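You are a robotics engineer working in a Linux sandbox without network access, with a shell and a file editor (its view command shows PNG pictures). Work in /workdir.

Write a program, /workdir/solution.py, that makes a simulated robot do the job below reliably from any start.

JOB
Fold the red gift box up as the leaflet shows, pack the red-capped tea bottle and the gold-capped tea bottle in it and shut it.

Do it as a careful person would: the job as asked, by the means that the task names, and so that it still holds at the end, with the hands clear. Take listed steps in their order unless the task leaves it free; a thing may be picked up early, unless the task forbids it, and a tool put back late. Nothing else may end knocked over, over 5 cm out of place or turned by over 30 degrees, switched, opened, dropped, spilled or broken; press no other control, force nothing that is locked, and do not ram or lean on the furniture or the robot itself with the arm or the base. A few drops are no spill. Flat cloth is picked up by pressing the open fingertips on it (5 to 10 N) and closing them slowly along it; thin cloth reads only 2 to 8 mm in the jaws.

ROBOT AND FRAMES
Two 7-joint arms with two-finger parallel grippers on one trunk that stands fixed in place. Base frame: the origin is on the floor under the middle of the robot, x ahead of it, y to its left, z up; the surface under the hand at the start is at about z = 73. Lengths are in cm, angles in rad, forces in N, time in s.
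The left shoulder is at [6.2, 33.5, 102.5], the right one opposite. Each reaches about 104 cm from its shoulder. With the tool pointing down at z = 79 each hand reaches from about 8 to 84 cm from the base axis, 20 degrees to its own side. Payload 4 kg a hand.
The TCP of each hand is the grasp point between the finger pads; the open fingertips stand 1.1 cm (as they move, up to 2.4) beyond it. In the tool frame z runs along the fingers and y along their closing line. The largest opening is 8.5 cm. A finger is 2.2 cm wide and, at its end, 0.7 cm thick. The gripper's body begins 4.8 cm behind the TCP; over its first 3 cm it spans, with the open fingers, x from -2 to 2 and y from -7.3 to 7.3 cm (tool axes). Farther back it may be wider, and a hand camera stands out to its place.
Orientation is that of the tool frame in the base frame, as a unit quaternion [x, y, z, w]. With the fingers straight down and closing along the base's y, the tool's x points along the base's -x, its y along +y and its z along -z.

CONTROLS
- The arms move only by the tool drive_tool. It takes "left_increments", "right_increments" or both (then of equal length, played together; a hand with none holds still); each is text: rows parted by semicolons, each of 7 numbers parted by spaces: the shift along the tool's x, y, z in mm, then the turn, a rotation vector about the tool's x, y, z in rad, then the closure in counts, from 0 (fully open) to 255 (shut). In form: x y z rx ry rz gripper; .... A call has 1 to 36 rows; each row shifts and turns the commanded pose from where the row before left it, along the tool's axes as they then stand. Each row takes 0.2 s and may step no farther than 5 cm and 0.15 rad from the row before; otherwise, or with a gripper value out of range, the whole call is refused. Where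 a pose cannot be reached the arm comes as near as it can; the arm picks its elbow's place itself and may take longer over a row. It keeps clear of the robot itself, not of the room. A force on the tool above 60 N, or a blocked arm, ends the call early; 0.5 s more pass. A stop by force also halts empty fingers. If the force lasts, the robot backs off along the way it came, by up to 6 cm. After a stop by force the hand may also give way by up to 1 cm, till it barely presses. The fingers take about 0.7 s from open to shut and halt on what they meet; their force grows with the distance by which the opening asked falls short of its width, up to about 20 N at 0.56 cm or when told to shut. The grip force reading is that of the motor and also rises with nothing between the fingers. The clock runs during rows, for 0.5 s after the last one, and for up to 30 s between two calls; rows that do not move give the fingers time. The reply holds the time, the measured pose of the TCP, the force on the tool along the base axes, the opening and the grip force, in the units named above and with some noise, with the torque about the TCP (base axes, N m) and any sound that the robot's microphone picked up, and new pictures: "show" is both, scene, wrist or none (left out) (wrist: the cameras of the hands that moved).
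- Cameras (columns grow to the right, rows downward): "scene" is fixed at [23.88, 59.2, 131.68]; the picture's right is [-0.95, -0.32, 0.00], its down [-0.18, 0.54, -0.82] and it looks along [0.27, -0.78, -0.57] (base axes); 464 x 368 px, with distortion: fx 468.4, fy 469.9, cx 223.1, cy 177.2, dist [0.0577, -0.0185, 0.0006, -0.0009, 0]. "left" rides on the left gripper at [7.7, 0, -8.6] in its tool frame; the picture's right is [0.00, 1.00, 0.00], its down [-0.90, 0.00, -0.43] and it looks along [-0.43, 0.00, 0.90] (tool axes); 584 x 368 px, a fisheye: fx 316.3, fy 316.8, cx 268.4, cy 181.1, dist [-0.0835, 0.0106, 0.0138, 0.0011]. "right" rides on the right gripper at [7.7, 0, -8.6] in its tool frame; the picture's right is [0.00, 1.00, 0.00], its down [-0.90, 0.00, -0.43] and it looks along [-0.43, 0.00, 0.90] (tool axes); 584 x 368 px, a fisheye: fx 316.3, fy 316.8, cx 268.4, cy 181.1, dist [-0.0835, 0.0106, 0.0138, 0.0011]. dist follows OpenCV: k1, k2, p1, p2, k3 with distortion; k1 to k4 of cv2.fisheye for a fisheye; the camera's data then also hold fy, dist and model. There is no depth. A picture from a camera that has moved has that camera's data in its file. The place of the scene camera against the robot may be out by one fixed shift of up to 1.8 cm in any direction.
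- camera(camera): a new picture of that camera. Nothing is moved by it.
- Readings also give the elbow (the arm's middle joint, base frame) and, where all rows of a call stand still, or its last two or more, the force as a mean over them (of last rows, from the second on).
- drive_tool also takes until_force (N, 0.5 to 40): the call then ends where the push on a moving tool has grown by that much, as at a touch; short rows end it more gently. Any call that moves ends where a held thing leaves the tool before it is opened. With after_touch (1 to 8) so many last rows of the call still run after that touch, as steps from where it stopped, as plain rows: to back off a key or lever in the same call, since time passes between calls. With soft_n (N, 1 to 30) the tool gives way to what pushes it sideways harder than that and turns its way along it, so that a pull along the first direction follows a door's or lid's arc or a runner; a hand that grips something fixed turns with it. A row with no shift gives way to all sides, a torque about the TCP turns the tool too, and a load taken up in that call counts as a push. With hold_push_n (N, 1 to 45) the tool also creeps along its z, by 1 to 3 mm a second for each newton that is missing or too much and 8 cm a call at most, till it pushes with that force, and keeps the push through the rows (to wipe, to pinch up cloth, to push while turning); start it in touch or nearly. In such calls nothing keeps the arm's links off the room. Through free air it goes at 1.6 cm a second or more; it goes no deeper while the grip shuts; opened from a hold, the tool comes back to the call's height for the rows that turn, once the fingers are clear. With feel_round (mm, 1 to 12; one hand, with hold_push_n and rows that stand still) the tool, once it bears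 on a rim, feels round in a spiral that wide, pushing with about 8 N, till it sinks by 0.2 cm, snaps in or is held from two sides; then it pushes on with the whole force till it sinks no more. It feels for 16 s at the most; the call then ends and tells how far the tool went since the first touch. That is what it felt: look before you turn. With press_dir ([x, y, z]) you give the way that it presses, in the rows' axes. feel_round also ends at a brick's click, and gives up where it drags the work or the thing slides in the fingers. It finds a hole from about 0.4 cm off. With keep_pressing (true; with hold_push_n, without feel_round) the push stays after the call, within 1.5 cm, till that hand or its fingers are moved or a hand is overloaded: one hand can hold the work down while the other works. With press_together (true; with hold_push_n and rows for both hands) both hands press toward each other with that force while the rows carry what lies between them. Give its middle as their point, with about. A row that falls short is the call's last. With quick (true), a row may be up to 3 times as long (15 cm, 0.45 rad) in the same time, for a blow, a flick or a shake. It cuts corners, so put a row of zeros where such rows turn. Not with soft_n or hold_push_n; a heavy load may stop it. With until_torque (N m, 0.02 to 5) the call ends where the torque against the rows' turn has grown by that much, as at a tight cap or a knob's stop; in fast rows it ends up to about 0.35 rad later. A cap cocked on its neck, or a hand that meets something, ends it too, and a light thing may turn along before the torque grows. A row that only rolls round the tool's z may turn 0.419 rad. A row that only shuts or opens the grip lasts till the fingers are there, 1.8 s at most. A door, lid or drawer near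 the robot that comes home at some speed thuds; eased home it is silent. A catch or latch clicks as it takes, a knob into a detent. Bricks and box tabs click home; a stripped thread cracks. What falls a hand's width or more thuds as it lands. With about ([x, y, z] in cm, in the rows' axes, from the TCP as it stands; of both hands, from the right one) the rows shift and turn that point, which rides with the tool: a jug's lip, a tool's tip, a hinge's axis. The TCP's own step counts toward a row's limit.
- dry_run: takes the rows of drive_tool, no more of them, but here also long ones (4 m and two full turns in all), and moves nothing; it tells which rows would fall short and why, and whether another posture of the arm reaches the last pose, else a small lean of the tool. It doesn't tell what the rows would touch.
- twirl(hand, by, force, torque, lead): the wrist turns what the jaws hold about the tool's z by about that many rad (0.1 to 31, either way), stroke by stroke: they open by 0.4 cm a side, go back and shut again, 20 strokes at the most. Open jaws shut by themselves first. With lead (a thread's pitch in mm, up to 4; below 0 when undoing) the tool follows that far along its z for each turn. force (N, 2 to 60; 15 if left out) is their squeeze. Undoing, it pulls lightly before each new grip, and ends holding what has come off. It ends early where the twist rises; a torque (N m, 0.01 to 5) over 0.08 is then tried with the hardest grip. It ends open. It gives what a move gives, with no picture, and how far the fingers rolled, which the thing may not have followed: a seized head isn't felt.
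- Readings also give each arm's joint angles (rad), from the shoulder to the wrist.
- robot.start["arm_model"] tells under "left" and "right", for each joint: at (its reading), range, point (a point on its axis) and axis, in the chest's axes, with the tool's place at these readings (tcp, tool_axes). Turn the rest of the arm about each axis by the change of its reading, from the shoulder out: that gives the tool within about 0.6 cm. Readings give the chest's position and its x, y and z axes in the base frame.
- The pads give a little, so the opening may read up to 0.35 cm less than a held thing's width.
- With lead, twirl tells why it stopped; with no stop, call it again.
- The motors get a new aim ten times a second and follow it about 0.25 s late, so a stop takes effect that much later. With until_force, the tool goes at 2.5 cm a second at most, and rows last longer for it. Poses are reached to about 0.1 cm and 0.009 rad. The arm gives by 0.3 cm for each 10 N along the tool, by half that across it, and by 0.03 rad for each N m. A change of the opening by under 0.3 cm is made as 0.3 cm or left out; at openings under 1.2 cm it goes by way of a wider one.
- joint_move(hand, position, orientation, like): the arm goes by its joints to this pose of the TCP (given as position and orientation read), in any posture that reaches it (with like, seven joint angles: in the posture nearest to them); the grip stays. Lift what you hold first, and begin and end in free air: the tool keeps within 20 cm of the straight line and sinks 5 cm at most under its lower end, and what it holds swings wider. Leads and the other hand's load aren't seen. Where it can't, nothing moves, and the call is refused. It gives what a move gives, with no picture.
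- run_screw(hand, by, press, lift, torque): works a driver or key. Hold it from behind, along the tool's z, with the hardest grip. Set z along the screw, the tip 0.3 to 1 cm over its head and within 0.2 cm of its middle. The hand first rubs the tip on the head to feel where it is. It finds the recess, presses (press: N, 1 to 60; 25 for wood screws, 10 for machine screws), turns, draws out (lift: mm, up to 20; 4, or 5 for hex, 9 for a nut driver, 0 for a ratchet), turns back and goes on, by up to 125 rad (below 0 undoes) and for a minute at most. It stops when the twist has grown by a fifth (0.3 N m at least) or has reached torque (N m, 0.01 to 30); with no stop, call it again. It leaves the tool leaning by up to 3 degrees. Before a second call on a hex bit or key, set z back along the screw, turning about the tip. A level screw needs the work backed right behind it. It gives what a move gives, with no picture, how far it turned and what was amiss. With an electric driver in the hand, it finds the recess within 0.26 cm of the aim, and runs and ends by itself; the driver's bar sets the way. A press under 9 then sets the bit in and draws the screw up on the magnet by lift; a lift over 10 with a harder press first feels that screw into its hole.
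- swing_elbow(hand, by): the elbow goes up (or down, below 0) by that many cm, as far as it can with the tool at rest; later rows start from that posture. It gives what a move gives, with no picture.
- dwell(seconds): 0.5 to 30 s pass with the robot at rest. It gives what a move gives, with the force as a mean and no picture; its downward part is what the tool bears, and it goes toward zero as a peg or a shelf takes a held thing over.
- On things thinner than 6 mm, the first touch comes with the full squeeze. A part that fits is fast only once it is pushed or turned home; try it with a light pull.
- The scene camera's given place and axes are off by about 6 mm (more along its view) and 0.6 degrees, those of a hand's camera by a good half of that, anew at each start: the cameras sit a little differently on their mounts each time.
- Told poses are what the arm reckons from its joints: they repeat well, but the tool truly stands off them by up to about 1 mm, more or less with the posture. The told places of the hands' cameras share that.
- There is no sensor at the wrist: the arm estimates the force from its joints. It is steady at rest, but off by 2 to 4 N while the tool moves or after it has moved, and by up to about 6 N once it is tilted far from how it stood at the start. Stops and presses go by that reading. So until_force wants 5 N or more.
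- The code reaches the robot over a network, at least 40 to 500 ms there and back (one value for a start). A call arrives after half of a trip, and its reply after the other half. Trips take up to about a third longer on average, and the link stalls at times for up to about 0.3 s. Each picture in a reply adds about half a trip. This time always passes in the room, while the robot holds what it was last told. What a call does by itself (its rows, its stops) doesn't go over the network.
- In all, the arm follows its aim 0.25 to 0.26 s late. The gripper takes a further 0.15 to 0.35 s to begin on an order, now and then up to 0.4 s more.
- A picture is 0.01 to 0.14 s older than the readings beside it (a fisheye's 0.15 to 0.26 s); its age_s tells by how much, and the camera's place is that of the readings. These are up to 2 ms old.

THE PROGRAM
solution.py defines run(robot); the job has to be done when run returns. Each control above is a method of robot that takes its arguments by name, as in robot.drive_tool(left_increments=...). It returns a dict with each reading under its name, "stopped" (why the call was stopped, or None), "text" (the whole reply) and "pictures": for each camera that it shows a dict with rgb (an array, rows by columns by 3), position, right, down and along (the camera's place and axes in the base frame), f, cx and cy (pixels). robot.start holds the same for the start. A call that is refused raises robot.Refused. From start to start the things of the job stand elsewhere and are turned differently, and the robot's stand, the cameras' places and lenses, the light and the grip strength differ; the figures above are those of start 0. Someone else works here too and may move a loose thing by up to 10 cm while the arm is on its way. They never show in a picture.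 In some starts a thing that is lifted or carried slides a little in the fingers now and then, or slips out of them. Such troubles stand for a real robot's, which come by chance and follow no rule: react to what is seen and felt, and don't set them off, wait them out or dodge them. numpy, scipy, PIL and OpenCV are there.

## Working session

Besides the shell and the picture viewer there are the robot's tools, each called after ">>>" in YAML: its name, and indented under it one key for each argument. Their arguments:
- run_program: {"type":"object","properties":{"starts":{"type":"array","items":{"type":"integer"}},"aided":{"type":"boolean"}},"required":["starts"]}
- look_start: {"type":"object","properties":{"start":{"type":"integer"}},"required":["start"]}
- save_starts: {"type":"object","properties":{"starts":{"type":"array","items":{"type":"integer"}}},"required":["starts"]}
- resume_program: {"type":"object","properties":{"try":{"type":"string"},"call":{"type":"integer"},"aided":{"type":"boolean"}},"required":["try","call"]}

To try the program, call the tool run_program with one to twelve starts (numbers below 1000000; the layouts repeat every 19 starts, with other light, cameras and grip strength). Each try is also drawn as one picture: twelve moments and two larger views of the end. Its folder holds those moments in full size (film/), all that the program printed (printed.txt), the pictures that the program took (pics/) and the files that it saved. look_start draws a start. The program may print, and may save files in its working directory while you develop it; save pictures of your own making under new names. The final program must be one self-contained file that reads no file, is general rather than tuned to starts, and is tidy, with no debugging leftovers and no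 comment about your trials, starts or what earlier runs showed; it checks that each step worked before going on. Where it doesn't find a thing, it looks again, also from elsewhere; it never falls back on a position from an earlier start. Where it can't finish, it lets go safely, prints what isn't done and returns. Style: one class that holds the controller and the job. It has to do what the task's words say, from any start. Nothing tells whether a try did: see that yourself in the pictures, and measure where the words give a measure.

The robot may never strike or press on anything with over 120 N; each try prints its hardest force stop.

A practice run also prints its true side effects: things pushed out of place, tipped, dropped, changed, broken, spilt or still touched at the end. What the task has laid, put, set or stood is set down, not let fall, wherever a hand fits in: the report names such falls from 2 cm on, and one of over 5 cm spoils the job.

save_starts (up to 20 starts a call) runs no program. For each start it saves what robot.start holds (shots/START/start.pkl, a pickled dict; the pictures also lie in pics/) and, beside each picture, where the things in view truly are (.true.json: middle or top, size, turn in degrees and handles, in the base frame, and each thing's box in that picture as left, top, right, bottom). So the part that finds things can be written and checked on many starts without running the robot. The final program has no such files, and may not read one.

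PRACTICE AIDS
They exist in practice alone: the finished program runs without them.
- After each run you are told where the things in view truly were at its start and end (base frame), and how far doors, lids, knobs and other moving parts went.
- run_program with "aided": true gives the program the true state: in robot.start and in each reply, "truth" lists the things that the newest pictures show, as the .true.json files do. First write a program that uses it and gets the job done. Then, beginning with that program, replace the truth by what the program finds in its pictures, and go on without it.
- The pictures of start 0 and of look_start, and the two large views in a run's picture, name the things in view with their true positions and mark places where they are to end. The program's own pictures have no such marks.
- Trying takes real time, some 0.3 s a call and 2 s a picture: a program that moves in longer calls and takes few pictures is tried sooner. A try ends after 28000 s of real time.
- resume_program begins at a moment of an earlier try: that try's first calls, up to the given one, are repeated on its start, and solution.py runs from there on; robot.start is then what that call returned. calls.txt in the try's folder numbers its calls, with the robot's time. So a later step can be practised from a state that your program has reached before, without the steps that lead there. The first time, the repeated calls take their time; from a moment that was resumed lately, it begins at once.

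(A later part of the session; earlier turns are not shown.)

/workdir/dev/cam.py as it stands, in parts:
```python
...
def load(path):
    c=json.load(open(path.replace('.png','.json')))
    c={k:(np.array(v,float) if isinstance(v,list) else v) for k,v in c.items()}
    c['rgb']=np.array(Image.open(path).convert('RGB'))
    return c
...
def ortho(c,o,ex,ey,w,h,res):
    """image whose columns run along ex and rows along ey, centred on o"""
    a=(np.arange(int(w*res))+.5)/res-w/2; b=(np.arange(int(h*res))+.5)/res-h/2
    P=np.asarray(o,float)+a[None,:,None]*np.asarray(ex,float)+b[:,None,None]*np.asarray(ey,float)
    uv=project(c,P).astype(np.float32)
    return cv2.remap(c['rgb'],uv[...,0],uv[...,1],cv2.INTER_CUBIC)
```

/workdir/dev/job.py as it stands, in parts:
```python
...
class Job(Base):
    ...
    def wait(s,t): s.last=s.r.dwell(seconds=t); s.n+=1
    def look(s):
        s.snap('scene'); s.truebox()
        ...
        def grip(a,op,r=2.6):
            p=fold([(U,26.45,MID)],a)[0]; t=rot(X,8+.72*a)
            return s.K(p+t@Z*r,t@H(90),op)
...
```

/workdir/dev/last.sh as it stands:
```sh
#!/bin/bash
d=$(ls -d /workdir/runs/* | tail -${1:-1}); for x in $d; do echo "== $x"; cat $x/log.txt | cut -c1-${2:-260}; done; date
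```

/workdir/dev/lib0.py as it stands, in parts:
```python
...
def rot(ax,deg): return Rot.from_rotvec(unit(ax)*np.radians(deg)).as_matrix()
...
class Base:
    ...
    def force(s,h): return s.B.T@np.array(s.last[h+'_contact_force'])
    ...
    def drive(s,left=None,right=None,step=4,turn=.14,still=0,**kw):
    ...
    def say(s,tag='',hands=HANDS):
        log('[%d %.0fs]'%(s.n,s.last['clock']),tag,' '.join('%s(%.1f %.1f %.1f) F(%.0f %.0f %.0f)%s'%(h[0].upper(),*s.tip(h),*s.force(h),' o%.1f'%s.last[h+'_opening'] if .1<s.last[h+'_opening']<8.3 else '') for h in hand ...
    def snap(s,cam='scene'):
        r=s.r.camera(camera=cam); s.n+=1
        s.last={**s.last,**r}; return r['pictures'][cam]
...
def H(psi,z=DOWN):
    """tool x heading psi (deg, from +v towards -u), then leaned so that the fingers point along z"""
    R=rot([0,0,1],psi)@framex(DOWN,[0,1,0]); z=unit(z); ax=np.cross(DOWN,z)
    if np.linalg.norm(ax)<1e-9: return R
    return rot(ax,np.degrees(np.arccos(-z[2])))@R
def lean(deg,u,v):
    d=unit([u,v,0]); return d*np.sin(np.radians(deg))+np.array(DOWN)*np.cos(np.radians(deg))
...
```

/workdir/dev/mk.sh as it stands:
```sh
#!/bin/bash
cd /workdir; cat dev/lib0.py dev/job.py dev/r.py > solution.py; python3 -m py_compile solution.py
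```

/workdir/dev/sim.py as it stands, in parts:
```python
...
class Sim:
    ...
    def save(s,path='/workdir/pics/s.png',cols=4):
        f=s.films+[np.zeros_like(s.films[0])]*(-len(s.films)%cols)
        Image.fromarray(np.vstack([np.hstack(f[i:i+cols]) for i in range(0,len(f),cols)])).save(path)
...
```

>>> resume_program:
  try: "026_start5"
  call: 142
  aided: true

```text
start 5: the program ran to its end; ended at 522 s after 53 calls; force stops 0; side effects: gift box left front ear is still touched; gift box left back ear is still touched; picture: runs/028_start5/film.png
truly, at the start (base frame, cm): red gift box middle [44.6, -0.3, 73.1], turned -62.0 degrees; red-capped tea bottle middle [37.5, 29.9, 80.3], turned -120.0 degrees; red gift box inside top [45.0, -0.1, 73.3], turned -62.0 degrees; gold-capped tea bottle middle [44.8, -33.6, 80.3], turned 114.0 degrees; gold bottle cap middle [44.8, -33.6, 87.2], turned 114.0 degrees; red bottle cap middle [37.5, 29.9, 87.2], turned -120.0 degrees; red gift box right inner wall middle [54.2, -18.2, 73.1], turned to 0.0 degrees (shut 90.0, open 0.0); red gift box right wall top middle [52.5, -15.0, 73.1], turned to 0.0 degrees (shut 90.0, open 0.0); red gift box left back ear middle [47.5, 15.2, 73.1], turned to 0.0 degrees (shut 90.0, open 0.0); red gift box left lid wing middle [57.0, 18.9, 73.1], turned to 0.0 degrees (shut 90.0, open 0.0); red gift box right outer wall middle [50.8, -11.8, 73.1], turned to 0.0 degrees (shut 90.0, open 0.0); red gift box right front ear middle [41.7, -15.9, 73.1], turned to -0.0 degrees (shut 90.0, open 0.0); red gift box back wall middle [53.5, 4.4, 73.1], turned to -0.0 degrees (shut 90.0, open 0.0); red gift box lid middle [62.2, 9.1, 73.1], turned to -0.0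 degrees (shut 90.0, open 0.0); red gift box left outer wall middle [38.4, 11.1, 73.1], turned to 0.0 degrees (shut 90.0, open 0.0); red gift box left wall top middle [36.7, 14.4, 73.1], turned to 0.0 degrees (shut 90.0, open 0.0)
truly, at the end (base frame, cm): red gift box middle [50.3, 0.0, 73.2], turned -89.0 degrees; red-capped tea bottle middle [60.1, 43.1, 80.3], turned -120.0 degrees; red gift box inside top [50.7, 0.0, 73.3], turned -89.0 degrees; gold-capped tea bottle middle [59.9, -43.1, 80.3], turned 114.0 degrees; red gift box left front ear middle [46.6, 9.3, 76.3], turned to 88.0 degrees (shut 90.0, open 0.0); red gift box left back ear middle [54.1, 9.5, 76.6], turned to 86.4 degrees (shut 90.0, open 0.0); red gift box left outer wall middle [50.2, 13.0, 73.2], turned to 0.3 degrees (shut 90.0, open 0.0); red gift box left wall top middle [50.1, 16.7, 73.2], turned to -0.0 degrees (shut 90.0, open 0.0); red gift box front wall middle [43.7, -0.1, 76.5], turned to 91.4 degrees (shut 90.0, open 0.0); red gift box back wall middle [57.3, 0.1, 76.5], turned to 85.8 degrees (shut 90.0, open 0.0); red gift box left inner wall middle [50.1, 20.3, 73.2], turned to -0.0 degrees (shut 90.0, open 0.0); red gift box left lid wing middle [61.7, 8.5, 85.5], turned to 92.7 degrees (shut 90.0, open 0.0); red gift box lid middle [63.0, 0.1, 83.3], turned to -53.4 degrees (shut 90.0, open 0.0); red gift box right inner wall middle [50.4, -8.1, 77.3], turned to 122.7 degrees (shut 90.0, open 0.0); red gift box right wall top middle [50.4, -9.4, 80.1], turned to 38.5 degrees (shut 90.0, open 0.0); red gift box right outer wall middle [50.4, -9.6, 76.5], turned to 90.0 degrees (shut 90.0, open 0.0)
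truly, parts that move: red gift box right inner wall turns from 90 (shut) to 0 (open) degrees: 0 at the start, 0 to 154.6 on the way, 122.7 at the end; red gift box right wall top turns from 90 (shut) to 0 (open) degrees: 0 at the start, -4.1 to 57.6 on the way, 38.5 at the end; red gift box left back ear turns from 90 (shut) to 0 (open) degrees: 0 at the start, 0 to 87 on the way, 86.4 at the end; red gift box left lid wing turns from 90 (shut) to 0 (open) degrees: 0 at the start, 0 to 92.8 on the way, 92.7 at the end; red gift box right outer wall turns from 90 (shut) to 0 (open) degrees: 0 at the start, 0 to 90.5 on the way, 90 at the end; red gift box right front ear turns from 90 (shut) to 0 (open) degrees: -0 at the start, -0 to 90.2 on the way, 89.8 at the end; red gift box back wall turns from 90 (shut) to 0 (open) degrees: -0 at the start, -0 to 86 on the way, 85.8 at the end; red gift box lid turns from 90 (shut) to 0 (open) degrees: -0 at the start, -87.1 to -0 on the way, -53.4 at the end
```

```bash
/workdir/dev/last.sh
```

```text
== /workdir/runs/028_start5
[4 394s] hold L(11.9 0.1 0.3) F(-6 -7 24) o7.3 | @50.1,-0.2,-90 Lbear=87 Lfear=88 Rbear=90 Rfear=89 Rtop=0.7 Rwing=94 bwall=66 fwall=70 tuck=101
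   joints [0.848, 1.045, 0.168, 1.138, -0.232, 0.948, -2.203] [-0.436, 0.63, -0.89, 1.691, 0.543, 1.089, -2.194] [30.5, 5.99, 123.5] [27.8, -44.02, 136.79]
[7 400s] nudge R(24.6 -0.1 0.4) F(14 2 1) | Rin=2.0 Rtop=2.1
[8 401s] off R(25.7 -0.2 0.4) F(1 1 1) | Rin=1.2 Rtop=1.1
[9 404s] push R(24.6 -0.1 -0.0) F(18 -0 6) | 
[10 407s] lift20 R(24.0 -0.1 2.5) F(14 2 5) | @50.1,-0.1,-90 Rin=13 Rtop=12
[11 410s] lift40 R(22.1 -0.1 4.6) F(6 1 4) | Rin=39 Rtop=14
[13 418s] over R(15.0 -0.1 5.5) F(2 0 2) | @50.1,-0.2,-90 Rin=104 Rtop=11
[14 422s] rest R(27.9 -0.1 16.0) F(1 1 0) | Rin=59 Rtop=2.7
[19 434s] hold L(-3.5 -0.4 0.5) F(-3 -6 28) o6.3 | Lwing=93
[22 447s] over R(11.5 -0.1 1.8) F(1 -0 3) | @50.2,-0.2,-90 Rin=155 Rtop=11
[23 450s] rest R(19.5 -0.1 3.0) F(1 0 1) | Rin=91 Rtop=2.8
[24 453s] push R(18.2 -0.2 0.0) F(16 -0 4) | Rin=106
[25 457s] 45 R(15.5 -0.1 5.6) F(13 -2 12) | @50.2,-0.1,-90 Rin=95 Rout=48 Rtop=4.1
[27 464s] up R(11.7 0.1 6.9) F(9 -5 34) | @50.3,0.0,-90 Rin=93 Rout=80 Rtop=-4.1
[28 467s] rest R(25.0 -0.2 9.0) F(-1 1 1) | @50.3,0.1,-90 Rout=36 Rtop=2.5
[32 476s] ears L(-7.3 -0.0 7.8) F(1 -3 5) o7.2 | @50.3,0.0,-90
[33 479s] brace L(-7.2 -0.0 6.4) F(-0 -3 25) o2.2 | bwall=85 fwall=92
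   joints [-0.803, 1.672, -1.107, 1.731, -0.11, 0.597, 2.054] [-0.489, 0.709, -1.351, 1.761, 0.724, 1.286, -1.044] [34.5, 63.79, 98.8] [29.2, -46.51, 134.91]
[35 485s] flip25 R(-0.0 8.8 12.4) F(2 -2 2) | lid=-13
[36 487s] flip55 R(-0.1 11.5 10.6) F(1 -1 5) | lid=-44
[37 489s] flip95 R(-0.0 12.7 7.1) F(1 0 6) | lid=-86
[38 496s] over R(-0.0 12.7 7.0) F(0 0 5) | 
[39 501s] rest R(14.1 -6.0 20.1) F(0 0 1) | lid=-54
[40 504s] open R(10.9 -1.2 7.2) F(2 1 1) | Rout=43
[41 507s] 90 R(6.9 -2.0 7.7) F(3 1 -0) | Rout=83
   joints [-0.803, 1.674, -1.107, 1.73, -0.108, 0.599, 2.054] [-0.539, 1.051, -0.953, 2.119, 0.86, -0.005, -0.73] [34.53, 63.8, 98.72] [36.72, -52.3, 123.9]
[42 508s] roll90 R(7.4 -1.8 6.3) F(3 -0 -0) o6.0 | Rin=94 Rout=85
[43 510s] roll105 R(7.3 -1.6 5.5) F(2 1 3) o5.2 | Rin=106 Rout=88 Rtop=3.5
[44 511s] roll120 R(7.7 -1.6 4.8) F(0 0 1) o4.4 | Rin=120 Rtop=4.9
[45 512s] roll135 R(8.1 -1.4 4.3) F(0 0 5) o3.5 | Rin=134 Rtop=6.2
[46 514s] roll150 R(8.3 -1.4 3.9) F(-1 -2 4) o2.7 | Rfear=90 Rin=140 Rout=90 Rtop=10
[47 515s] roll170 R(8.5 -1.4 3.7) F(-6 -3 7) o2.1 | @50.3,0.0,-89 Rin=135 Rtop=24
[48 517s] squeeze R(9.0 -1.3 3.3) F(-3 -4 8) o1.1 | Rin=126 Rtop=49
   joints [-0.801, 1.674, -1.107, 1.731, -0.112, 0.597, 2.051] [1.098, 0.721, 0.508, 2.19, -0.265, -0.098, -0.496] [34.52, 63.71, 98.68] [19.3, -8.29, 133.9]
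[50 519s] pull R(9.1 -1.3 3.1) F(-1 -5 19) o0.9 | Rin=122 Rtop=58
[51 520s] open R(9.4 -1.2 2.7) F(-0 -0 2) o3.0 | Rtop=47
[52 522s] done R(22.1 -4.0 18.2) F(1 1 1) o3.0 | Rin=123 Rtop=39
[53 522s] end L(-7.0 -0.1 6.4) F(2 -2 25) o2.2 R(22.2 -4.6 18.2) F(1 1 1) o3.0 | 
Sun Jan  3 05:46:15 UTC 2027
```

```bash
cd /workdir; cat > dev/r.py <<'E'
def run(robot):
    j=Job(robot); j.look(); g=1; R=H(0)
    K=lambda z,u=9.2:j.K([u*g,0,z],R)
    j.drive(right=[K(14),K(8.3)],still=1)
    for z in (7.2,6.8,6.4,6.0,5.6):
        j.drive(right=K(z),step=.3,still=2); j.say('press%.1f'%z,['right'])
    j.drive(right=[K(9),K(16,16)]); j.look(); j.say('end')
E
dev/mk.sh
```

```text
(no output)
```

>>> resume_program:
  try: "028_start5"
  call: 194
  aided: true

```text
start 5: the program ran to its end; ended at 533 s after 9 calls; force stops 0; side effects: gift box left front ear is still touched; gift box left back ear is still touched; picture: runs/029_start5/film.png
truly, at the start (base frame, cm): red gift box middle [44.6, -0.3, 73.1], turned -62.0 degrees; red-capped tea bottle middle [37.5, 29.9, 80.3], turned -120.0 degrees; red gift box inside top [45.0, -0.1, 73.3], turned -62.0 degrees; gold-capped tea bottle middle [44.8, -33.6, 80.3], turned 114.0 degrees; gold bottle cap middle [44.8, -33.6, 87.2], turned 114.0 degrees; red bottle cap middle [37.5, 29.9, 87.2], turned -120.0 degrees; red gift box right inner wall middle [54.2, -18.2, 73.1], turned to 0.0 degrees (shut 90.0, open 0.0); red gift box right wall top middle [52.5, -15.0, 73.1], turned to 0.0 degrees (shut 90.0, open 0.0); red gift box left back ear middle [47.5, 15.2, 73.1], turned to 0.0 degrees (shut 90.0, open 0.0); red gift box left lid wing middle [57.0, 18.9, 73.1], turned to 0.0 degrees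 (shut 90.0, open 0.0); red gift box right outer wall middle [50.8, -11.8, 73.1], turned to 0.0 degrees (shut 90.0, open 0.0); red gift box right front ear middle [41.7, -15.9, 73.1], turned to -0.0 degrees (shut 90.0, open 0.0); red gift box back wall middle [53.5, 4.4, 73.1], turned to -0.0 degrees (shut 90.0, open 0.0); red gift box lid middle [62.2, 9.1, 73.1], turned to -0.0 degrees (shut 90.0, open 0.0); red gift box left outer wall middle [38.4, 11.1, 73.1], turned to 0.0 degrees (shut 90.0, open 0.0); red gift box left wall top middle [36.7, 14.4, 73.1], turned to 0.0 degrees (shut 90.0, open 0.0)
truly, at the end (base frame, cm): red gift box middle [50.3, 0.0, 73.2], turned -89.0 degrees; red-capped tea bottle middle [60.1, 43.1, 80.3], turned -120.0 degrees; red gift box inside top [50.7, 0.0, 73.3], turned -89.0 degrees; gold-capped tea bottle middle [59.9, -43.1, 80.3], turned 114.0 degrees; red gift box left front ear middle [46.6, 9.4, 76.3], turned to 87.7 degrees (shut 90.0, open 0.0); red gift box left back ear middle [54.1, 9.5, 76.6], turned to 86.2 degrees (shut 90.0, open 0.0); red gift box left outer wall middle [50.2, 13.0, 73.2], turned to 0.3 degrees (shut 90.0, open 0.0); red gift box left wall top middle [50.1, 16.7, 73.2], turned to -0.0 degrees (shut 90.0, open 0.0); red gift box front wall middle [43.7, -0.1, 76.5], turned to 91.5 degrees (shut 90.0, open 0.0); red gift box back wall middle [57.3, 0.1, 76.5], turned to 85.8 degrees (shut 90.0, open 0.0); red gift box left inner wall middle [50.1, 20.3, 73.2], turned to -0.0 degrees (shut 90.0, open 0.0); red gift box left lid wing middle [61.7, 8.5, 85.5], turned to 92.7 degrees (shut 90.0, open 0.0); red gift box right wall top middle [50.4, -9.4, 80.1], turned to 40.0 degrees (shut 90.0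, open 0.0); red gift box right lid wing middle [61.9, -8.2, 85.5], turned to 93.9 degrees (shut 90.0, open 0.0); red gift box right outer wall middle [50.4, -9.6, 76.5], turned to 89.8 degrees (shut 90.0, open 0.0); red gift box right inner wall middle [50.4, -6.9, 78.0], turned to 96.4 degrees (shut 90.0, open 0.0)
truly, parts that move: red gift box right inner wall turns from 90 (shut) to 0 (open) degrees: 0 at the start, 0 to 154.6 on the way, 96.4 at the end; red gift box right wall top turns from 90 (shut) to 0 (open) degrees: 0 at the start, -4.1 to 64.9 on the way, 40 at the end; red gift box left back ear turns from 90 (shut) to 0 (open) degrees: 0 at the start, 0 to 87 on the way, 86.2 at the end; red gift box left lid wing turns from 90 (shut) to 0 (open) degrees: 0 at the start, 0 to 92.8 on the way, 92.7 at the end; red gift box right outer wall turns from 90 (shut) to 0 (open) degrees: 0 at the start, 0 to 90.5 on the way, 89.8 at the end; red gift box right front ear turns from 90 (shut) to 0 (open) degrees: -0 at the start, -0 to 90.2 on the way, 90.2 at the end; red gift box back wall turns from 90 (shut) to 0 (open) degrees: -0 at the start, -0 to 86 on the way, 85.8 at the end; red gift box lid turns from 90 (shut) to 0 (open) degrees: -0 at the start, -87.1 to -0 on the way, -53.4 at the end
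```

```bash
/workdir/dev/last.sh
```

```text
== /workdir/runs/029_start5
[3 526s] press7.2 R(9.4 0.1 7.4) F(4 -0 8) | @50.3,0.0,-89 Lbear=86 Lfear=88 Rbear=90 Rfear=90 Rin=116 Rout=89 Rtop=37 Rwing=94 bwall=86 fwall=92
[4 528s] press6.8 R(9.3 0.1 7.4) F(4 0 13) | Rin=114 Rtop=39
[5 529s] press6.4 R(9.3 0.1 7.3) F(4 -3 20) | Rin=108 Rtop=45
[6 530s] press6.0 R(9.2 0.1 7.2) F(4 -3 24) | Rin=100 Rout=90 Rtop=54
[7 532s] press5.6 R(9.1 0.1 7.1) F(4 -5 31) | Rin=94 Rtop=65
[9 533s] end L(-7.0 -0.1 6.4) F(1 -2 25) o2.2 R(16.0 0.0 15.9) F(1 1 1) | Lwing=93 Rin=96 Rtop=41
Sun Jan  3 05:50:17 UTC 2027
```

```bash
cd /workdir; cat > dev/r.py <<'E'
def run(robot):
    j=Job(robot); j.look(); g=1; R=rot(X,30)@H(0); j.grip['right']=255
    for z in (2.0,1.4,.9,.5,.1,-.3):
        j.drive(right=j.K([9.28*g,-1.2,z],R,0),step=.3,still=2); j.say('press%.1f'%z,['right'])
        if j.force('right')[2]>42: break
    j.wait(2); j.say('wait',['right'])
    j.drive(right=j.K([9.28*g,-1.2,2.6],R,3),still=2); j.say('open',['right'])
    j.drive(right=[j.K([9.28*g,-4,9],R,3),j.K([22*g,-4,18],H(0),3)]); j.look(); j.say('end')
E
dev/mk.sh
```

```text
(no output)
```

>>> resume_program:
  try: "028_start5"
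  call: 192
  aided: true

```text
start 5: the program ran to its end; ended at 532 s after 9 calls; force stops 0; side effects: gift box left front ear is still touched; gift box left back ear is still touched; picture: runs/030_start5/film.png
truly, at the start (base frame, cm): red gift box middle [44.6, -0.3, 73.1], turned -62.0 degrees; red-capped tea bottle middle [37.5, 29.9, 80.3], turned -120.0 degrees; red gift box inside top [45.0, -0.1, 73.3], turned -62.0 degrees; gold-capped tea bottle middle [44.8, -33.6, 80.3], turned 114.0 degrees; gold bottle cap middle [44.8, -33.6, 87.2], turned 114.0 degrees; red bottle cap middle [37.5, 29.9, 87.2], turned -120.0 degrees; red gift box right inner wall middle [54.2, -18.2, 73.1], turned to 0.0 degrees (shut 90.0, open 0.0); red gift box right wall top middle [52.5, -15.0, 73.1], turned to 0.0 degrees (shut 90.0, open 0.0); red gift box left back ear middle [47.5, 15.2, 73.1], turned to 0.0 degrees (shut 90.0, open 0.0); red gift box left lid wing middle [57.0, 18.9, 73.1], turned to 0.0 degrees (shut 90.0, open 0.0); red gift box right outer wall middle [50.8, -11.8, 73.1], turned to 0.0 degrees (shut 90.0, open 0.0); red gift box right front ear middle [41.7, -15.9, 73.1], turned to -0.0 degrees (shut 90.0, open 0.0); red gift box back wall middle [53.5, 4.4, 73.1], turned to -0.0 degrees (shut 90.0, open 0.0); red gift box lid middle [62.2, 9.1, 73.1], turned to -0.0 degrees (shut 90.0, open 0.0); red gift box left outer wall middle [38.4, 11.1, 73.1], turned to 0.0 degrees (shut 90.0, open 0.0); red gift box left wall top middle [36.7, 14.4, 73.1], turned to 0.0 degrees (shut 90.0, open 0.0)
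truly, at the end (base frame, cm): red gift box middle [50.3, 0.0, 73.2], turned -89.0 degrees; red-capped tea bottle middle [60.1, 43.1, 80.3], turned -120.0 degrees; red gift box inside top [50.7, 0.0, 73.3], turned -89.0 degrees; gold-capped tea bottle middle [59.9, -43.1, 80.3], turned 114.0 degrees; red gift box left front ear middle [46.6, 9.4, 76.3], turned to 87.9 degrees (shut 90.0, open 0.0); red gift box left back ear middle [54.1, 9.5, 76.6], turned to 86.3 degrees (shut 90.0, open 0.0); red gift box left outer wall middle [50.2, 13.0, 73.2], turned to 0.2 degrees (shut 90.0, open 0.0); red gift box left wall top middle [50.1, 16.7, 73.2], turned to -0.0 degrees (shut 90.0, open 0.0); red gift box front wall middle [43.7, -0.1, 76.5], turned to 91.4 degrees (shut 90.0, open 0.0); red gift box back wall middle [57.3, 0.1, 76.5], turned to 85.9 degrees (shut 90.0, open 0.0); red gift box left inner wall middle [50.0, 20.3, 73.2], turned to -0.0 degrees (shut 90.0, open 0.0); red gift box left lid wing middle [61.7, 8.5, 85.5], turned to 92.7 degrees (shut 90.0, open 0.0); red gift box lid middle [63.0, 0.2, 83.4], turned to -53.4 degrees (shut 90.0, open 0.0); red gift box right inner wall middle [50.4, -8.2, 77.2], turned to 118.4 degrees (shut 90.0, open 0.0); red gift box right wall top middle [50.5, -9.4, 80.1], turned to 45.6 degrees (shut 90.0, open 0.0); red gift box right outer wall middle [50.5, -9.6, 76.5], turned to 89.9 degrees (shut 90.0, open 0.0)
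truly, parts that move: red gift box right inner wall turns from 90 (shut) to 0 (open) degrees: 0 at the start, 0 to 154.6 on the way, 118.4 at the end; red gift box right wall top turns from 90 (shut) to 0 (open) degrees: 0 at the start, -4.1 to 62.2 on the way, 45.6 at the end; red gift box left back ear turns from 90 (shut) to 0 (open) degrees: 0 at the start, 0 to 87 on the way, 86.3 at the end; red gift box left lid wing turns from 90 (shut) to 0 (open) degrees: 0 at the start, 0 to 92.8 on the way, 92.7 at the end; red gift box right outer wall turns from 90 (shut) to 0 (open) degrees: 0 at the start, 0 to 90.5 on the way, 89.9 at the end; red gift box right front ear turns from 90 (shut) to 0 (open) degrees: -0 at the start, -0 to 90.2 on the way, 89.7 at the end; red gift box back wall turns from 90 (shut) to 0 (open) degrees: -0 at the start, -0 to 86 on the way, 85.9 at the end; red gift box lid turns from 90 (shut) to 0 (open) degrees: -0 at the start, -87.1 to -0 on the way, -53.4 at the end
```

```bash
/workdir/dev/last.sh
```

```text
== /workdir/runs/030_start5
[2 521s] press2.0 R(9.3 -1.6 2.9) F(3 -16 41) o0.9 | @50.3,0.0,-89 Lbear=86 Lfear=88 Rbear=90 Rfear=90 Rin=120 Rout=90 Rtop=60 bwall=86 fwall=91
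[3 522s] press1.4 R(9.3 -1.3 2.3) F(4 -15 41) o0.9 | 
[4 524s] press0.9 R(9.3 -1.2 2.0) F(4 -13 42) o0.9 | Rin=119 Rtop=61
[5 525s] press0.5 R(9.3 -1.1 1.6) F(4 -11 43) o0.9 | 
[6 528s] wait R(9.3 -1.1 1.6) F(4 -11 43) o0.9 | Rin=118 Rtop=62
[7 529s] open R(9.5 -1.1 1.8) F(0 1 1) o3.0 | Rtop=53
[9 532s] end L(-7.0 -0.1 6.4) F(1 -2 26) o2.2 R(22.3 -3.9 17.3) F(1 1 1) o3.0 | Lwing=93 Rin=118 Rtop=46 lid=-53
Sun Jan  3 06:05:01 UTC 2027
```

```bash
cd /workdir; cat > dev/r.py <<'E'
def run(robot):
    j=Job(robot); j.look(); g=1; R=rot(X,38)@H(0)
    K=lambda z,op:j.K([9.28*g,.5,z],R,op)
    j.drive(right=[K(4,3),K(3.2,3)],step=.5,still=1); j.say('start',['right'])
    for z in np.arange(2.8,0,-.4):
        j.drive(right=K(z,3),step=.3,still=2); j.say('press%.1f'%z,['right'])
        if j.force('right')[2]>22: break
    for op in (2.4,2,1.6,1.3,1,0):
        j.drive(right=K(z,op),still=3); j.say('op%.1f'%op,['right'])
    j.drive(right=K(3.5,3),still=2); j.say('open',['right'])
    j.drive(right=[j.K([9.28*g,-4,9],R,3),j.K([22*g,-4,18],H(0),3)]); j.look(); j.say('end')
E
dev/mk.sh
```

```text
(no output)
```

>>> resume_program:
  try: "030_start5"
  call: 199
  aided: true

```text
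start 5: the program ran to its end; ended at 553 s after 17 calls; force stops 0; side effects: gift box left front ear is still touched; gift box left back ear is still touched; picture: runs/031_start5/film.png
truly, at the start (base frame, cm): red gift box middle [44.6, -0.3, 73.1], turned -62.0 degrees; red-capped tea bottle middle [37.5, 29.9, 80.3], turned -120.0 degrees; red gift box inside top [45.0, -0.1, 73.3], turned -62.0 degrees; gold-capped tea bottle middle [44.8, -33.6, 80.3], turned 114.0 degrees; gold bottle cap middle [44.8, -33.6, 87.2], turned 114.0 degrees; red bottle cap middle [37.5, 29.9, 87.2], turned -120.0 degrees; red gift box right inner wall middle [54.2, -18.2, 73.1], turned to 0.0 degrees (shut 90.0, open 0.0); red gift box right wall top middle [52.5, -15.0, 73.1], turned to 0.0 degrees (shut 90.0, open 0.0); red gift box left back ear middle [47.5, 15.2, 73.1], turned to 0.0 degrees (shut 90.0, open 0.0); red gift box left lid wing middle [57.0, 18.9, 73.1], turned to 0.0 degrees (shut 90.0, open 0.0); red gift box right outer wall middle [50.8, -11.8, 73.1], turned to 0.0 degrees (shut 90.0, open 0.0); red gift box right front ear middle [41.7, -15.9, 73.1], turned to -0.0 degrees (shut 90.0, open 0.0); red gift box back wall middle [53.5, 4.4, 73.1], turned to -0.0 degrees (shut 90.0, open 0.0); red gift box lid middle [62.2, 9.1, 73.1], turned to -0.0 degrees (shut 90.0, open 0.0); red gift box left outer wall middle [38.4, 11.1, 73.1], turned to 0.0 degrees (shut 90.0, open 0.0); red gift box left wall top middle [36.7, 14.4, 73.1], turned to 0.0 degrees (shut 90.0, open 0.0)
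truly, at the end (base frame, cm): red gift box middle [50.2, -0.3, 73.4], turned -89.0 degrees; red-capped tea bottle middle [60.1, 43.1, 80.3], turned -120.0 degrees; red gift box inside top [50.6, -0.3, 73.5], turned -89.0 degrees; gold-capped tea bottle middle [59.9, -43.1, 80.3], turned 114.0 degrees; red gift box left front ear middle [46.5, 9.2, 76.3], turned to 85.1 degrees (shut 90.0, open 0.0); red gift box left back ear middle [54.0, 9.4, 76.6], turned to 84.2 degrees (shut 90.0, open 0.0); red gift box left outer wall middle [50.0, 12.7, 73.2], turned to 1.8 degrees (shut 90.0, open 0.0); red gift box left wall top middle [50.0, 16.4, 73.2], turned to -0.0 degrees (shut 90.0, open 0.0); red gift box front wall middle [43.5, -0.3, 76.7], turned to 91.4 degrees (shut 90.0, open 0.0); red gift box back wall middle [57.1, -0.2, 76.7], turned to 86.0 degrees (shut 90.0, open 0.0); red gift box left inner wall middle [49.9, 20.0, 73.3], turned to -0.0 degrees (shut 90.0, open 0.0); red gift box left lid wing middle [61.5, 8.4, 85.6], turned to 92.7 degrees (shut 90.0, open 0.0); red gift box lid middle [62.8, 0.0, 83.6], turned to -53.2 degrees (shut 90.0, open 0.0); red gift box right inner wall middle [50.2, -8.5, 77.4], turned to 110.9 degrees (shut 90.0, open 0.0); red gift box right wall top middle [50.3, -9.6, 80.5], turned to 54.7 degrees (shut 90.0, open 0.0); red gift box right outer wall middle [50.3, -9.9, 76.9], turned to 89.7 degrees (shut 90.0, open 0.0)
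truly, parts that move: red gift box right inner wall turns from 90 (shut) to 0 (open) degrees: 0 at the start, 0 to 121.9 on the way, 110.9 at the end; red gift box right wall top turns from 90 (shut) to 0 (open) degrees: 0 at the start, 0 to 74.4 on the way, 54.7 at the end; red gift box left back ear turns from 90 (shut) to 0 (open) degrees: 0 at the start, 0 to 86.5 on the way, 84.2 at the end; red gift box left lid wing turns from 90 (shut) to 0 (open) degrees: 0 at the start, 0 to 92.7 on the way, 92.7 at the end; red gift box right outer wall turns from 90 (shut) to 0 (open) degrees: 0 at the start, 0 to 90.4 on the way, 89.7 at the end; red gift box right front ear turns from 90 (shut) to 0 (open) degrees: -0 at the start, -0 to -0 on the way, -0 at the end; red gift box back wall turns from 90 (shut) to 0 (open) degrees: -0 at the start, -0 to 86 on the way, 86 at the end; red gift box lid turns from 90 (shut) to 0 (open) degrees: -0 at the start, -53.2 to -0 on the way, -53.2 at the end
```

```bash
/workdir/dev/last.sh
```

```text
== /workdir/runs/031_start5
[2 531s] start R(9.3 0.4 3.3) F(1 1 1) o3.0 | @50.3,0.0,-89 Lbear=86 Lfear=88 Lwing=93 Rbear=90 Rin=120 Rout=90 Rtop=46 bwall=86 fwall=91
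[3 533s] press2.8 R(9.3 0.4 2.9) F(-0 1 3) o3.0 | 
[4 534s] press2.4 R(9.3 0.5 2.5) F(1 1 2) o3.0 | Rin=121
[5 536s] press2.0 R(9.3 0.5 2.4) F(2 0 9) o3.0 | 
[6 537s] press1.6 R(9.2 0.5 2.3) F(2 -2 16) o3.0 | Rin=117 Rtop=50
[7 538s] press1.2 R(9.2 0.5 2.2) F(3 -3 21) o3.0 | Rin=103 Rtop=64
[8 540s] press0.8 R(9.1 0.4 2.0) F(2 -5 27) o3.0 | Rin=93 Rtop=74
[9 542s] op2.4 R(9.1 0.5 2.0) F(2 -5 28) o2.5 | Rin=95
[10 543s] op2.0 R(9.1 0.5 2.0) F(2 -6 28) o2.0 | Rin=98
[11 545s] op1.6 R(9.0 0.5 2.0) F(2 -3 27) o1.6 | Rin=100 Rtop=73
[12 546s] op1.3 R(9.0 0.5 2.0) F(2 -3 27) o1.6 | Rin=101
[13 548s] op1.0 R(9.1 0.5 2.0) F(3 -3 28) o1.5 | Rin=102 Rtop=72
[14 550s] op0.0 R(9.3 0.5 2.0) F(2 -2 28) o1.1 | Rin=110 Rtop=69
[15 551s] open R(9.3 0.5 3.6) F(1 2 2) o3.0 | @50.2,-0.3,-89 t2 Lbear=85 Lfear=86 Lout=2.0 Rin=111 Rtop=60
[17 553s] end L(-7.2 -0.1 6.4) F(2 -3 23) o2.2 R(21.8 -4.0 18.1) F(1 1 2) o3.0 | @50.2,-0.3,-89 t1 Rtop=55 lid=-53
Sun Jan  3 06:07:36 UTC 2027
```

```bash
cd /workdir; cat > dev/r.py <<'E'
def run(robot):
    j=Job(robot); j.look()
    R=H(90)
    j.drive(right=[j.K([10,-2,16],R,6),j.K([5,-1,10],R,6),j.K([5,-1,3],R,6)],still=2); j.snap('right')
    R=H(0)
    j.drive(right=[j.K([5,-2,14],H(90),6),j.K([4,-4,12],R,6),j.K([4.5,-4.5,7],R,3)],still=2); j.snap('right'); j.say('end')
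E
dev/mk.sh
```

```text
(no output)
```

>>> resume_program:
  try: "031_start5"
  call: 216
  aided: true

```text
start 5: the program ran to its end; ended at 562 s after 5 calls; force stops 0; side effects: gift box left front ear is still touched; gift box left back ear is still touched; picture: runs/032_start5/film.png
truly, at the start (base frame, cm): red gift box middle [44.6, -0.3, 73.1], turned -62.0 degrees; red-capped tea bottle middle [37.5, 29.9, 80.3], turned -120.0 degrees; red gift box inside top [45.0, -0.1, 73.3], turned -62.0 degrees; gold-capped tea bottle middle [44.8, -33.6, 80.3], turned 114.0 degrees; gold bottle cap middle [44.8, -33.6, 87.2], turned 114.0 degrees; red bottle cap middle [37.5, 29.9, 87.2], turned -120.0 degrees; red gift box right inner wall middle [54.2, -18.2, 73.1], turned to 0.0 degrees (shut 90.0, open 0.0); red gift box right wall top middle [52.5, -15.0, 73.1], turned to 0.0 degrees (shut 90.0, open 0.0); red gift box left back ear middle [47.5, 15.2, 73.1], turned to 0.0 degrees (shut 90.0, open 0.0); red gift box left lid wing middle [57.0, 18.9, 73.1], turned to 0.0 degrees (shut 90.0, open 0.0); red gift box right outer wall middle [50.8, -11.8, 73.1], turned to 0.0 degrees (shut 90.0, open 0.0); red gift box right front ear middle [41.7, -15.9, 73.1], turned to -0.0 degrees (shut 90.0, open 0.0); red gift box back wall middle [53.5, 4.4, 73.1], turned to -0.0 degrees (shut 90.0, open 0.0); red gift box lid middle [62.2, 9.1, 73.1], turned to -0.0 degrees (shut 90.0, open 0.0); red gift box left outer wall middle [38.4, 11.1, 73.1], turned to 0.0 degrees (shut 90.0, open 0.0); red gift box left wall top middle [36.7, 14.4, 73.1], turned to 0.0 degrees (shut 90.0, open 0.0)
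truly, at the end (base frame, cm): red gift box middle [50.2, -0.3, 73.3], turned -89.0 degrees; red-capped tea bottle middle [60.1, 43.1, 80.3], turned -120.0 degrees; red gift box inside top [50.6, -0.3, 73.5], turned -89.0 degrees; gold-capped tea bottle middle [59.9, -43.1, 80.3], turned 114.0 degrees; red gift box left front ear middle [46.5, 9.3, 76.3], turned to 84.6 degrees (shut 90.0, open 0.0); red gift box left back ear middle [54.0, 9.4, 76.6], turned to 83.9 degrees (shut 90.0, open 0.0); red gift box right wall top middle [50.3, -9.7, 80.4], turned to 49.3 degrees (shut 90.0, open 0.0); red gift box right inner wall middle [50.2, -8.0, 77.7], turned to 104.5 degrees (shut 90.0, open 0.0); red gift box right front ear middle [46.7, -9.6, 76.6], turned to 89.6 degrees (shut 90.0, open 0.0); red gift box left outer wall middle [50.0, 12.7, 73.2], turned to 1.7 degrees (shut 90.0, open 0.0); red gift box front wall middle [43.5, -0.3, 76.6], turned to 91.4 degrees (shut 90.0, open 0.0); red gift box right outer wall middle [50.3, -10.0, 76.8], turned to 88.7 degrees (shut 90.0, open 0.0); red gift box left wall top middle [50.0, 16.4, 73.2], turned to -0.0 degrees (shut 90.0, open 0.0); red gift box right back ear middle [54.2, -9.5, 76.9], turned to 89.6 degrees (shut 90.0, open 0.0); red gift box back wall middle [57.1, -0.2, 76.7], turned to 86.1 degrees (shut 90.0, open 0.0); red gift box left inner wall middle [50.0, 20.0, 73.3], turned to -0.0 degrees (shut 90.0, open 0.0)
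truly, parts that move: red gift box right inner wall turns from 90 (shut) to 0 (open) degrees: 0 at the start, 0 to 121.3 on the way, 104.5 at the end; red gift box right wall top turns from 90 (shut) to 0 (open) degrees: 0 at the start, 0 to 74.4 on the way, 49.3 at the end; red gift box left back ear turns from 90 (shut) to 0 (open) degrees: 0 at the start, 0 to 86.5 on the way, 83.9 at the end; red gift box left lid wing turns from 90 (shut) to 0 (open) degrees: 0 at the start, 0 to 92.7 on the way, 92.7 at the end; red gift box right outer wall turns from 90 (shut) to 0 (open) degrees: 0 at the start, 0 to 90.1 on the way, 88.7 at the end; red gift box right front ear turns from 90 (shut) to 0 (open) degrees: -0 at the start, -0 to 89.7 on the way, 89.6 at the end; red gift box back wall turns from 90 (shut) to 0 (open) degrees: -0 at the start, -0 to 86.1 on the way, 86.1 at the end; red gift box lid turns from 90 (shut) to 0 (open) degrees: -0 at the start, -53.2 to -0 on the way, -53.2 at the end
```

```bash
cd /workdir; dev/last.sh; python3 -c "
from PIL import Image
import glob
fs=sorted(glob.glob('runs/032*/pics/*right.png')); print(fs)
o=Image.new('RGB',(1752,1104*2//2))
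a=Image.open(fs[0]).crop((100,0,440,300)).resize((1020,900),Image.LANCZOS); o.paste(a,(0,0))
b=Image.open(fs[1]).crop((260,0,504,300)).resize((732,900),Image.LANCZOS); o.paste(b,(1020,0))
o.crop((0,0,1752,900)).point(lambda v:min(255,int(v*1.8))).save('pics/a.png')"
```

```text
== /workdir/runs/032_start5
[5 562s] end L(-7.2 -0.1 6.4) F(2 -3 23) o2.2 R(4.6 -4.5 6.9) F(1 1 2) o3.0 | @50.2,-0.3,-89 t1 Lbear=84 Lfear=85 Lout=1.7 Rbear=90 Rfear=90 Rin=104 Rout=89 Rtop=49 bwall=86 fwall=91
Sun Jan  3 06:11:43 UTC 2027
['runs/032_start5/pics/272_right.png', 'runs/032_start5/pics/274_right.png']
```

View /workdir/pics/a.png

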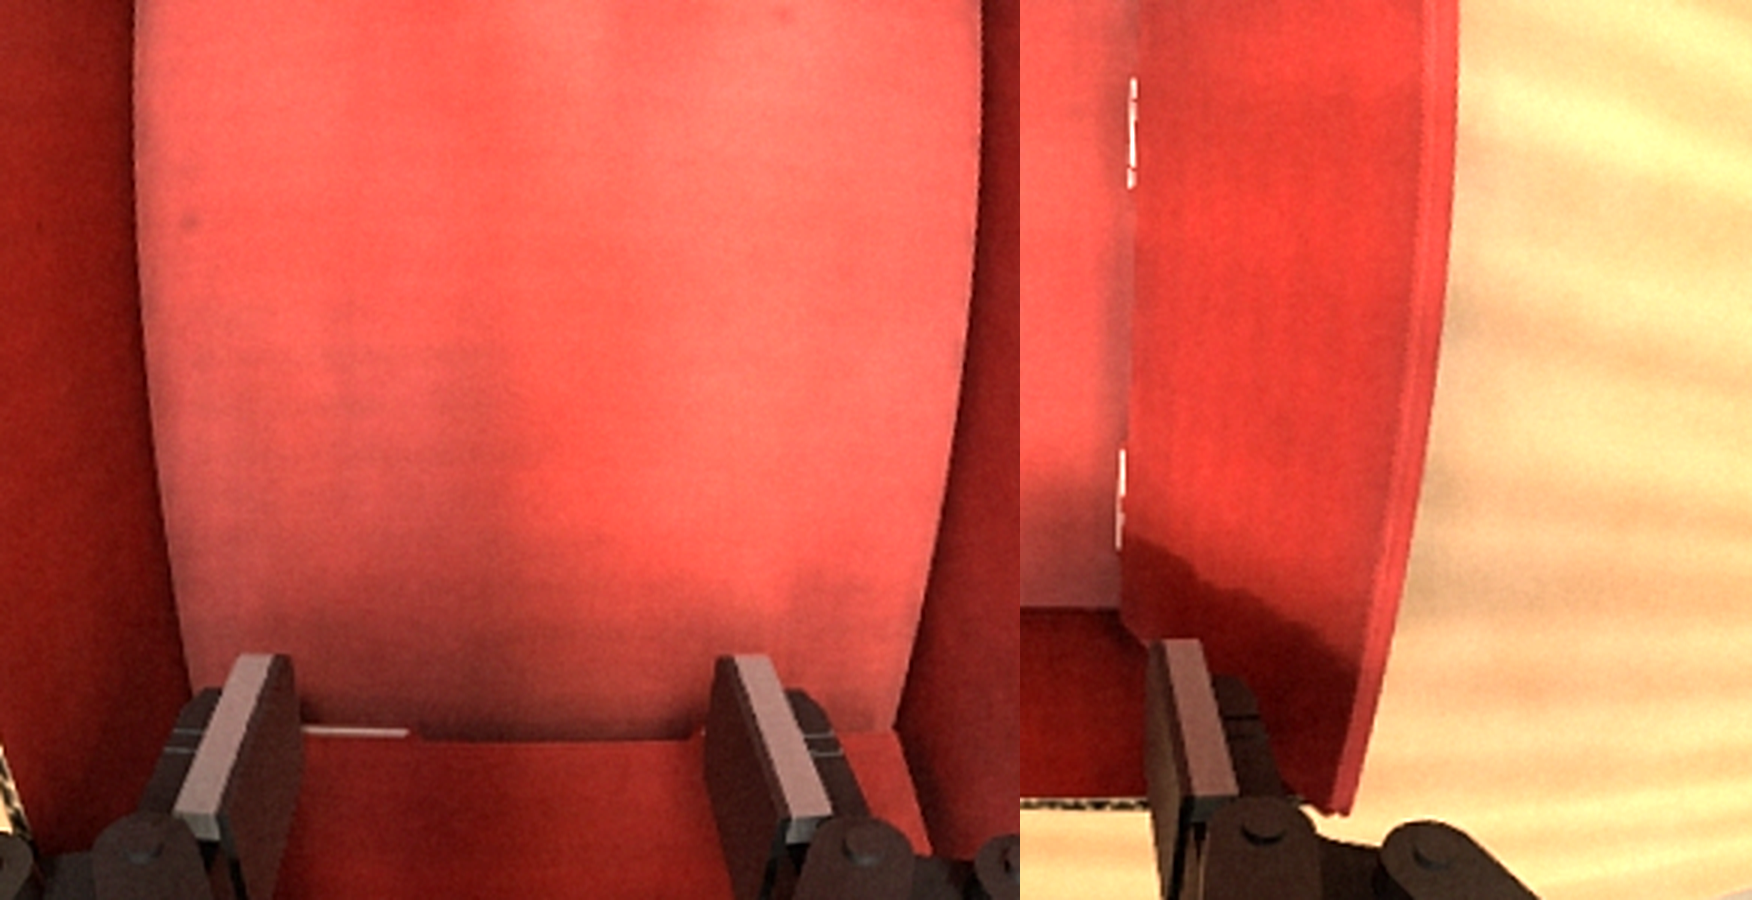

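```bash
cd /workdir; cat dev/cam.py; cat > dev/r.py <<'E'
def run(robot):
    j=Job(robot); j.look()
    R=H(-90,lean(15,1,0))
    j.drive(right=[j.K([18,-2,18],R,8.5),j.K([17,0,12],R,8.5)])
    for u,z in ((18,1.5),(4,1.5)):
        j.drive(right=[j.K([u,0,10],R,3),j.K([u,0,z],R,3)],still=3); j.snap('right'); j.drive(right=j.K([u,0,10],R,3))
    j.say('end')
E
dev/mk.sh
```

```text
import numpy as np, cv2, json, pickle
from PIL import Image
def load(path):
    c=json.load(open(path.replace('.png','.json')))
    c={k:(np.array(v,float) if isinstance(v,list) else v) for k,v in c.items()}
    c['rgb']=np.array(Image.open(path).convert('RGB'))
    return c
def project(c,P):
    P=np.asarray(P,float); d=P-c['position']
    x=d@c['right']; y=d@c['down']; z=d@c['along']
    k=c['dist']
    if c['model']=='fisheye':
        r=np.hypot(x,y); th=np.arctan2(r,z); t2=th*th
        td=th*(1+t2*(k[0]+t2*(k[1]+t2*(k[2]+t2*k[3]))))
        s=td/np.maximum(r,1e-9); u=x*s; v=y*s
    else:
        z=np.maximum(z,1e-3); a=x/z;b=y/z;r2=a*a+b*b; g=1+r2*(k[0]+r2*(k[1]+r2*k[4]))
        u=a*g+2*k[2]*a*b+k[3]*(r2+2*a*a); v=b*g+k[2]*(r2+2*b*b)+2*k[3]*a*b
    return np.stack([c['cx']+c['f']*u,c['cy']+c['fy']*v],-1)
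def ray(c,uv):
    uv=np.asarray(uv,float).reshape(-1,1,2)
    K=np.array([[c['f'],0,c['cx']],[0,c['fy'],c['cy']],[0,0,1]])
    if c['model']=='fisheye': n=cv2.fisheye.undistortPoints(uv,K,np.array(c['dist'],float))
    else: n=cv2.undistortPoints(uv,K,np.array(c['dist'],float))
    n=n.reshape(-1,2)
    d=n[:,:1]*c['right']+n[:,1:]*c['down']+c['along']
    return d/np.linalg.norm(d,axis=1,keepdims=True)
def onz(c,uv,z):
    d=ray(c,uv); t=(z-c['position'][2])/d[:,2]
    return c['position']+d*t[:,None]
def ortho(c,o,ex,ey,w,h,res):
    """image whose columns run along ex and rows along ey, centred on o"""
    a=(np.arange(int(w*res))+.5)/res-w/2; b=(np.arange(int(h*res))+.5)/res-h/2
    P=np.asarray(o,float)+a[None,:,None]*np.asarray(ex,float)+b[:,None,None]*np.asarray(ey,float)
    uv=project(c,P).astype(np.float32)
    return cv2.remap(c['rgb'],uv[...,0],uv[...,1],cv2.INTER_CUBIC)
```

>>> resume_program:
  try: "023_start5"
  call: 110
  aided: true

```text
start 5: the program ran to its end; ended at 295 s after 8 calls; force stops 0; side effects: none; picture: runs/033_start5/film.png
truly, at the start (base frame, cm): red gift box middle [44.6, -0.3, 73.1], turned -62.0 degrees; red-capped tea bottle middle [37.5, 29.9, 80.3], turned -120.0 degrees; red gift box inside top [45.0, -0.1, 73.3], turned -62.0 degrees; gold-capped tea bottle middle [44.8, -33.6, 80.3], turned 114.0 degrees; gold bottle cap middle [44.8, -33.6, 87.2], turned 114.0 degrees; red bottle cap middle [37.5, 29.9, 87.2], turned -120.0 degrees; red gift box right inner wall middle [54.2, -18.2, 73.1], turned to 0.0 degrees (shut 90.0, open 0.0); red gift box right wall top middle [52.5, -15.0, 73.1], turned to 0.0 degrees (shut 90.0, open 0.0); red gift box left back ear middle [47.5, 15.2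, 73.1], turned to 0.0 degrees (shut 90.0, open 0.0); red gift box left lid wing middle [57.0, 18.9, 73.1], turned to 0.0 degrees (shut 90.0, open 0.0); red gift box right outer wall middle [50.8, -11.8, 73.1], turned to 0.0 degrees (shut 90.0, open 0.0); red gift box right front ear middle [41.7, -15.9, 73.1], turned to -0.0 degrees (shut 90.0, open 0.0); red gift box back wall middle [53.5, 4.4, 73.1], turned to -0.0 degrees (shut 90.0, open 0.0); red gift box lid middle [62.2, 9.1, 73.1], turned to -0.0 degrees (shut 90.0, open 0.0); red gift box left outer wall middle [38.4, 11.1, 73.1], turned to 0.0 degrees (shut 90.0, open 0.0); red gift box left wall top middle [36.7, 14.4, 73.1], turned to 0.0 degrees (shut 90.0, open 0.0)
truly, at the end (base frame, cm): red gift box middle [50.0, -0.2, 73.1], turned -90.0 degrees; red-capped tea bottle middle [60.1, 43.1, 80.3], turned -120.0 degrees; red gift box inside top [50.4, -0.2, 73.3], turned -90.0 degrees; gold-capped tea bottle middle [59.9, -43.1, 80.3], turned 114.0 degrees; red gift box right lid wing middle [59.4, -8.5, 86.5], turned to 94.0 degrees (shut 90.0, open 0.0); red gift box lid middle [61.7, -0.2, 85.4], turned to -0.1 degrees (shut 90.0, open 0.0); red gift box front wall middle [42.5, -0.2, 76.4], turned to 75.1 degrees (shut 90.0, open 0.0); red gift box back wall middle [58.0, -0.2, 76.3], turned to 67.9 degrees (shut 90.0, open 0.0); red gift box tuck flap middle [61.3, -0.2, 92.0], turned to 101.2 degrees (shut 90.0, open 0.0); red gift box right front ear middle [42.5, -12.5, 76.3], turned to 0.0 degrees (shut 90.0, open 0.0); red gift box right back ear middle [57.9, -12.5, 76.1], turned to -0.5 degrees (shut 90.0, open 0.0); red gift box left lid wing middle [59.5, 8.1, 86.5], turned to 92.9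 degrees (shut 90.0, open 0.0); red gift box right outer wall middle [50.0, -13.2, 73.2], turned to 0.3 degrees (shut 90.0, open 0.0); red gift box right wall top middle [50.0, -16.9, 73.2], turned to 0.8 degrees (shut 90.0, open 0.0); red gift box left front ear middle [42.6, 12.2, 76.3], turned to 0.0 degrees (shut 90.0, open 0.0); red gift box left back ear middle [58.0, 12.1, 76.1], turned to -0.5 degrees (shut 90.0, open 0.0)
truly, parts that move: red gift box right inner wall turns from 90 (shut) to 0 (open) degrees: 0 at the start, 0 to 0 on the way, 0 at the end; red gift box right wall top turns from 90 (shut) to 0 (open) degrees: 0 at the start, 0 to 0.9 on the way, 0.8 at the end; red gift box left back ear turns from 90 (shut) to 0 (open) degrees: 0 at the start, -0.5 to 0.1 on the way, -0.5 at the end; red gift box left lid wing turns from 90 (shut) to 0 (open) degrees: 0 at the start, 0 to 158.8 on the way, 92.9 at the end; red gift box right outer wall turns from 90 (shut) to 0 (open) degrees: 0 at the start, -0.1 to 0.4 on the way, 0.3 at the end; red gift box right front ear turns from 90 (shut) to 0 (open) degrees: -0 at the start, -0 to -0 on the way, 0 at the end; red gift box back wall turns from 90 (shut) to 0 (open) degrees: -0 at the start, -0 to 134.6 on the way, 67.9 at the end; red gift box lid turns from 90 (shut) to 0 (open) degrees: -0 at the start, -0.1 to 10.7 on the way, -0.1 at the end
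```

```bash
cd /workdir; python3 - <<'E'
import sys,glob; sys.path.insert(0,'dev')
from cam import *
fs=sorted(glob.glob('runs/033*/pics/*right.png')); ims=[]
for f,(u0,w) in zip(fs,((20,10),(10,6))):
    c=load(f); res=70
    im=ortho(c,[50,-0.2-u0,73.28],[0,-1,0],[-1,0,0],w,15,res); im=np.clip(im*1.5,0,255).astype(np.uint8)
    for u in range(int(u0-w/2),int(u0+w/2)+1):
        x=int((u-u0+w/2)*res); cv2.line(im,(x,0),(x,25),(0,0,255),1); cv2.putText(im,str(u),(x+2,40),0,.5,(0,0,255),1); cv2.line(im,(x,520),(x,535),(0,0,255),1)
    ims.append(im)
Image.fromarray(np.hstack(ims)).save('pics/a.png')
E
```

```text
(no output)
```

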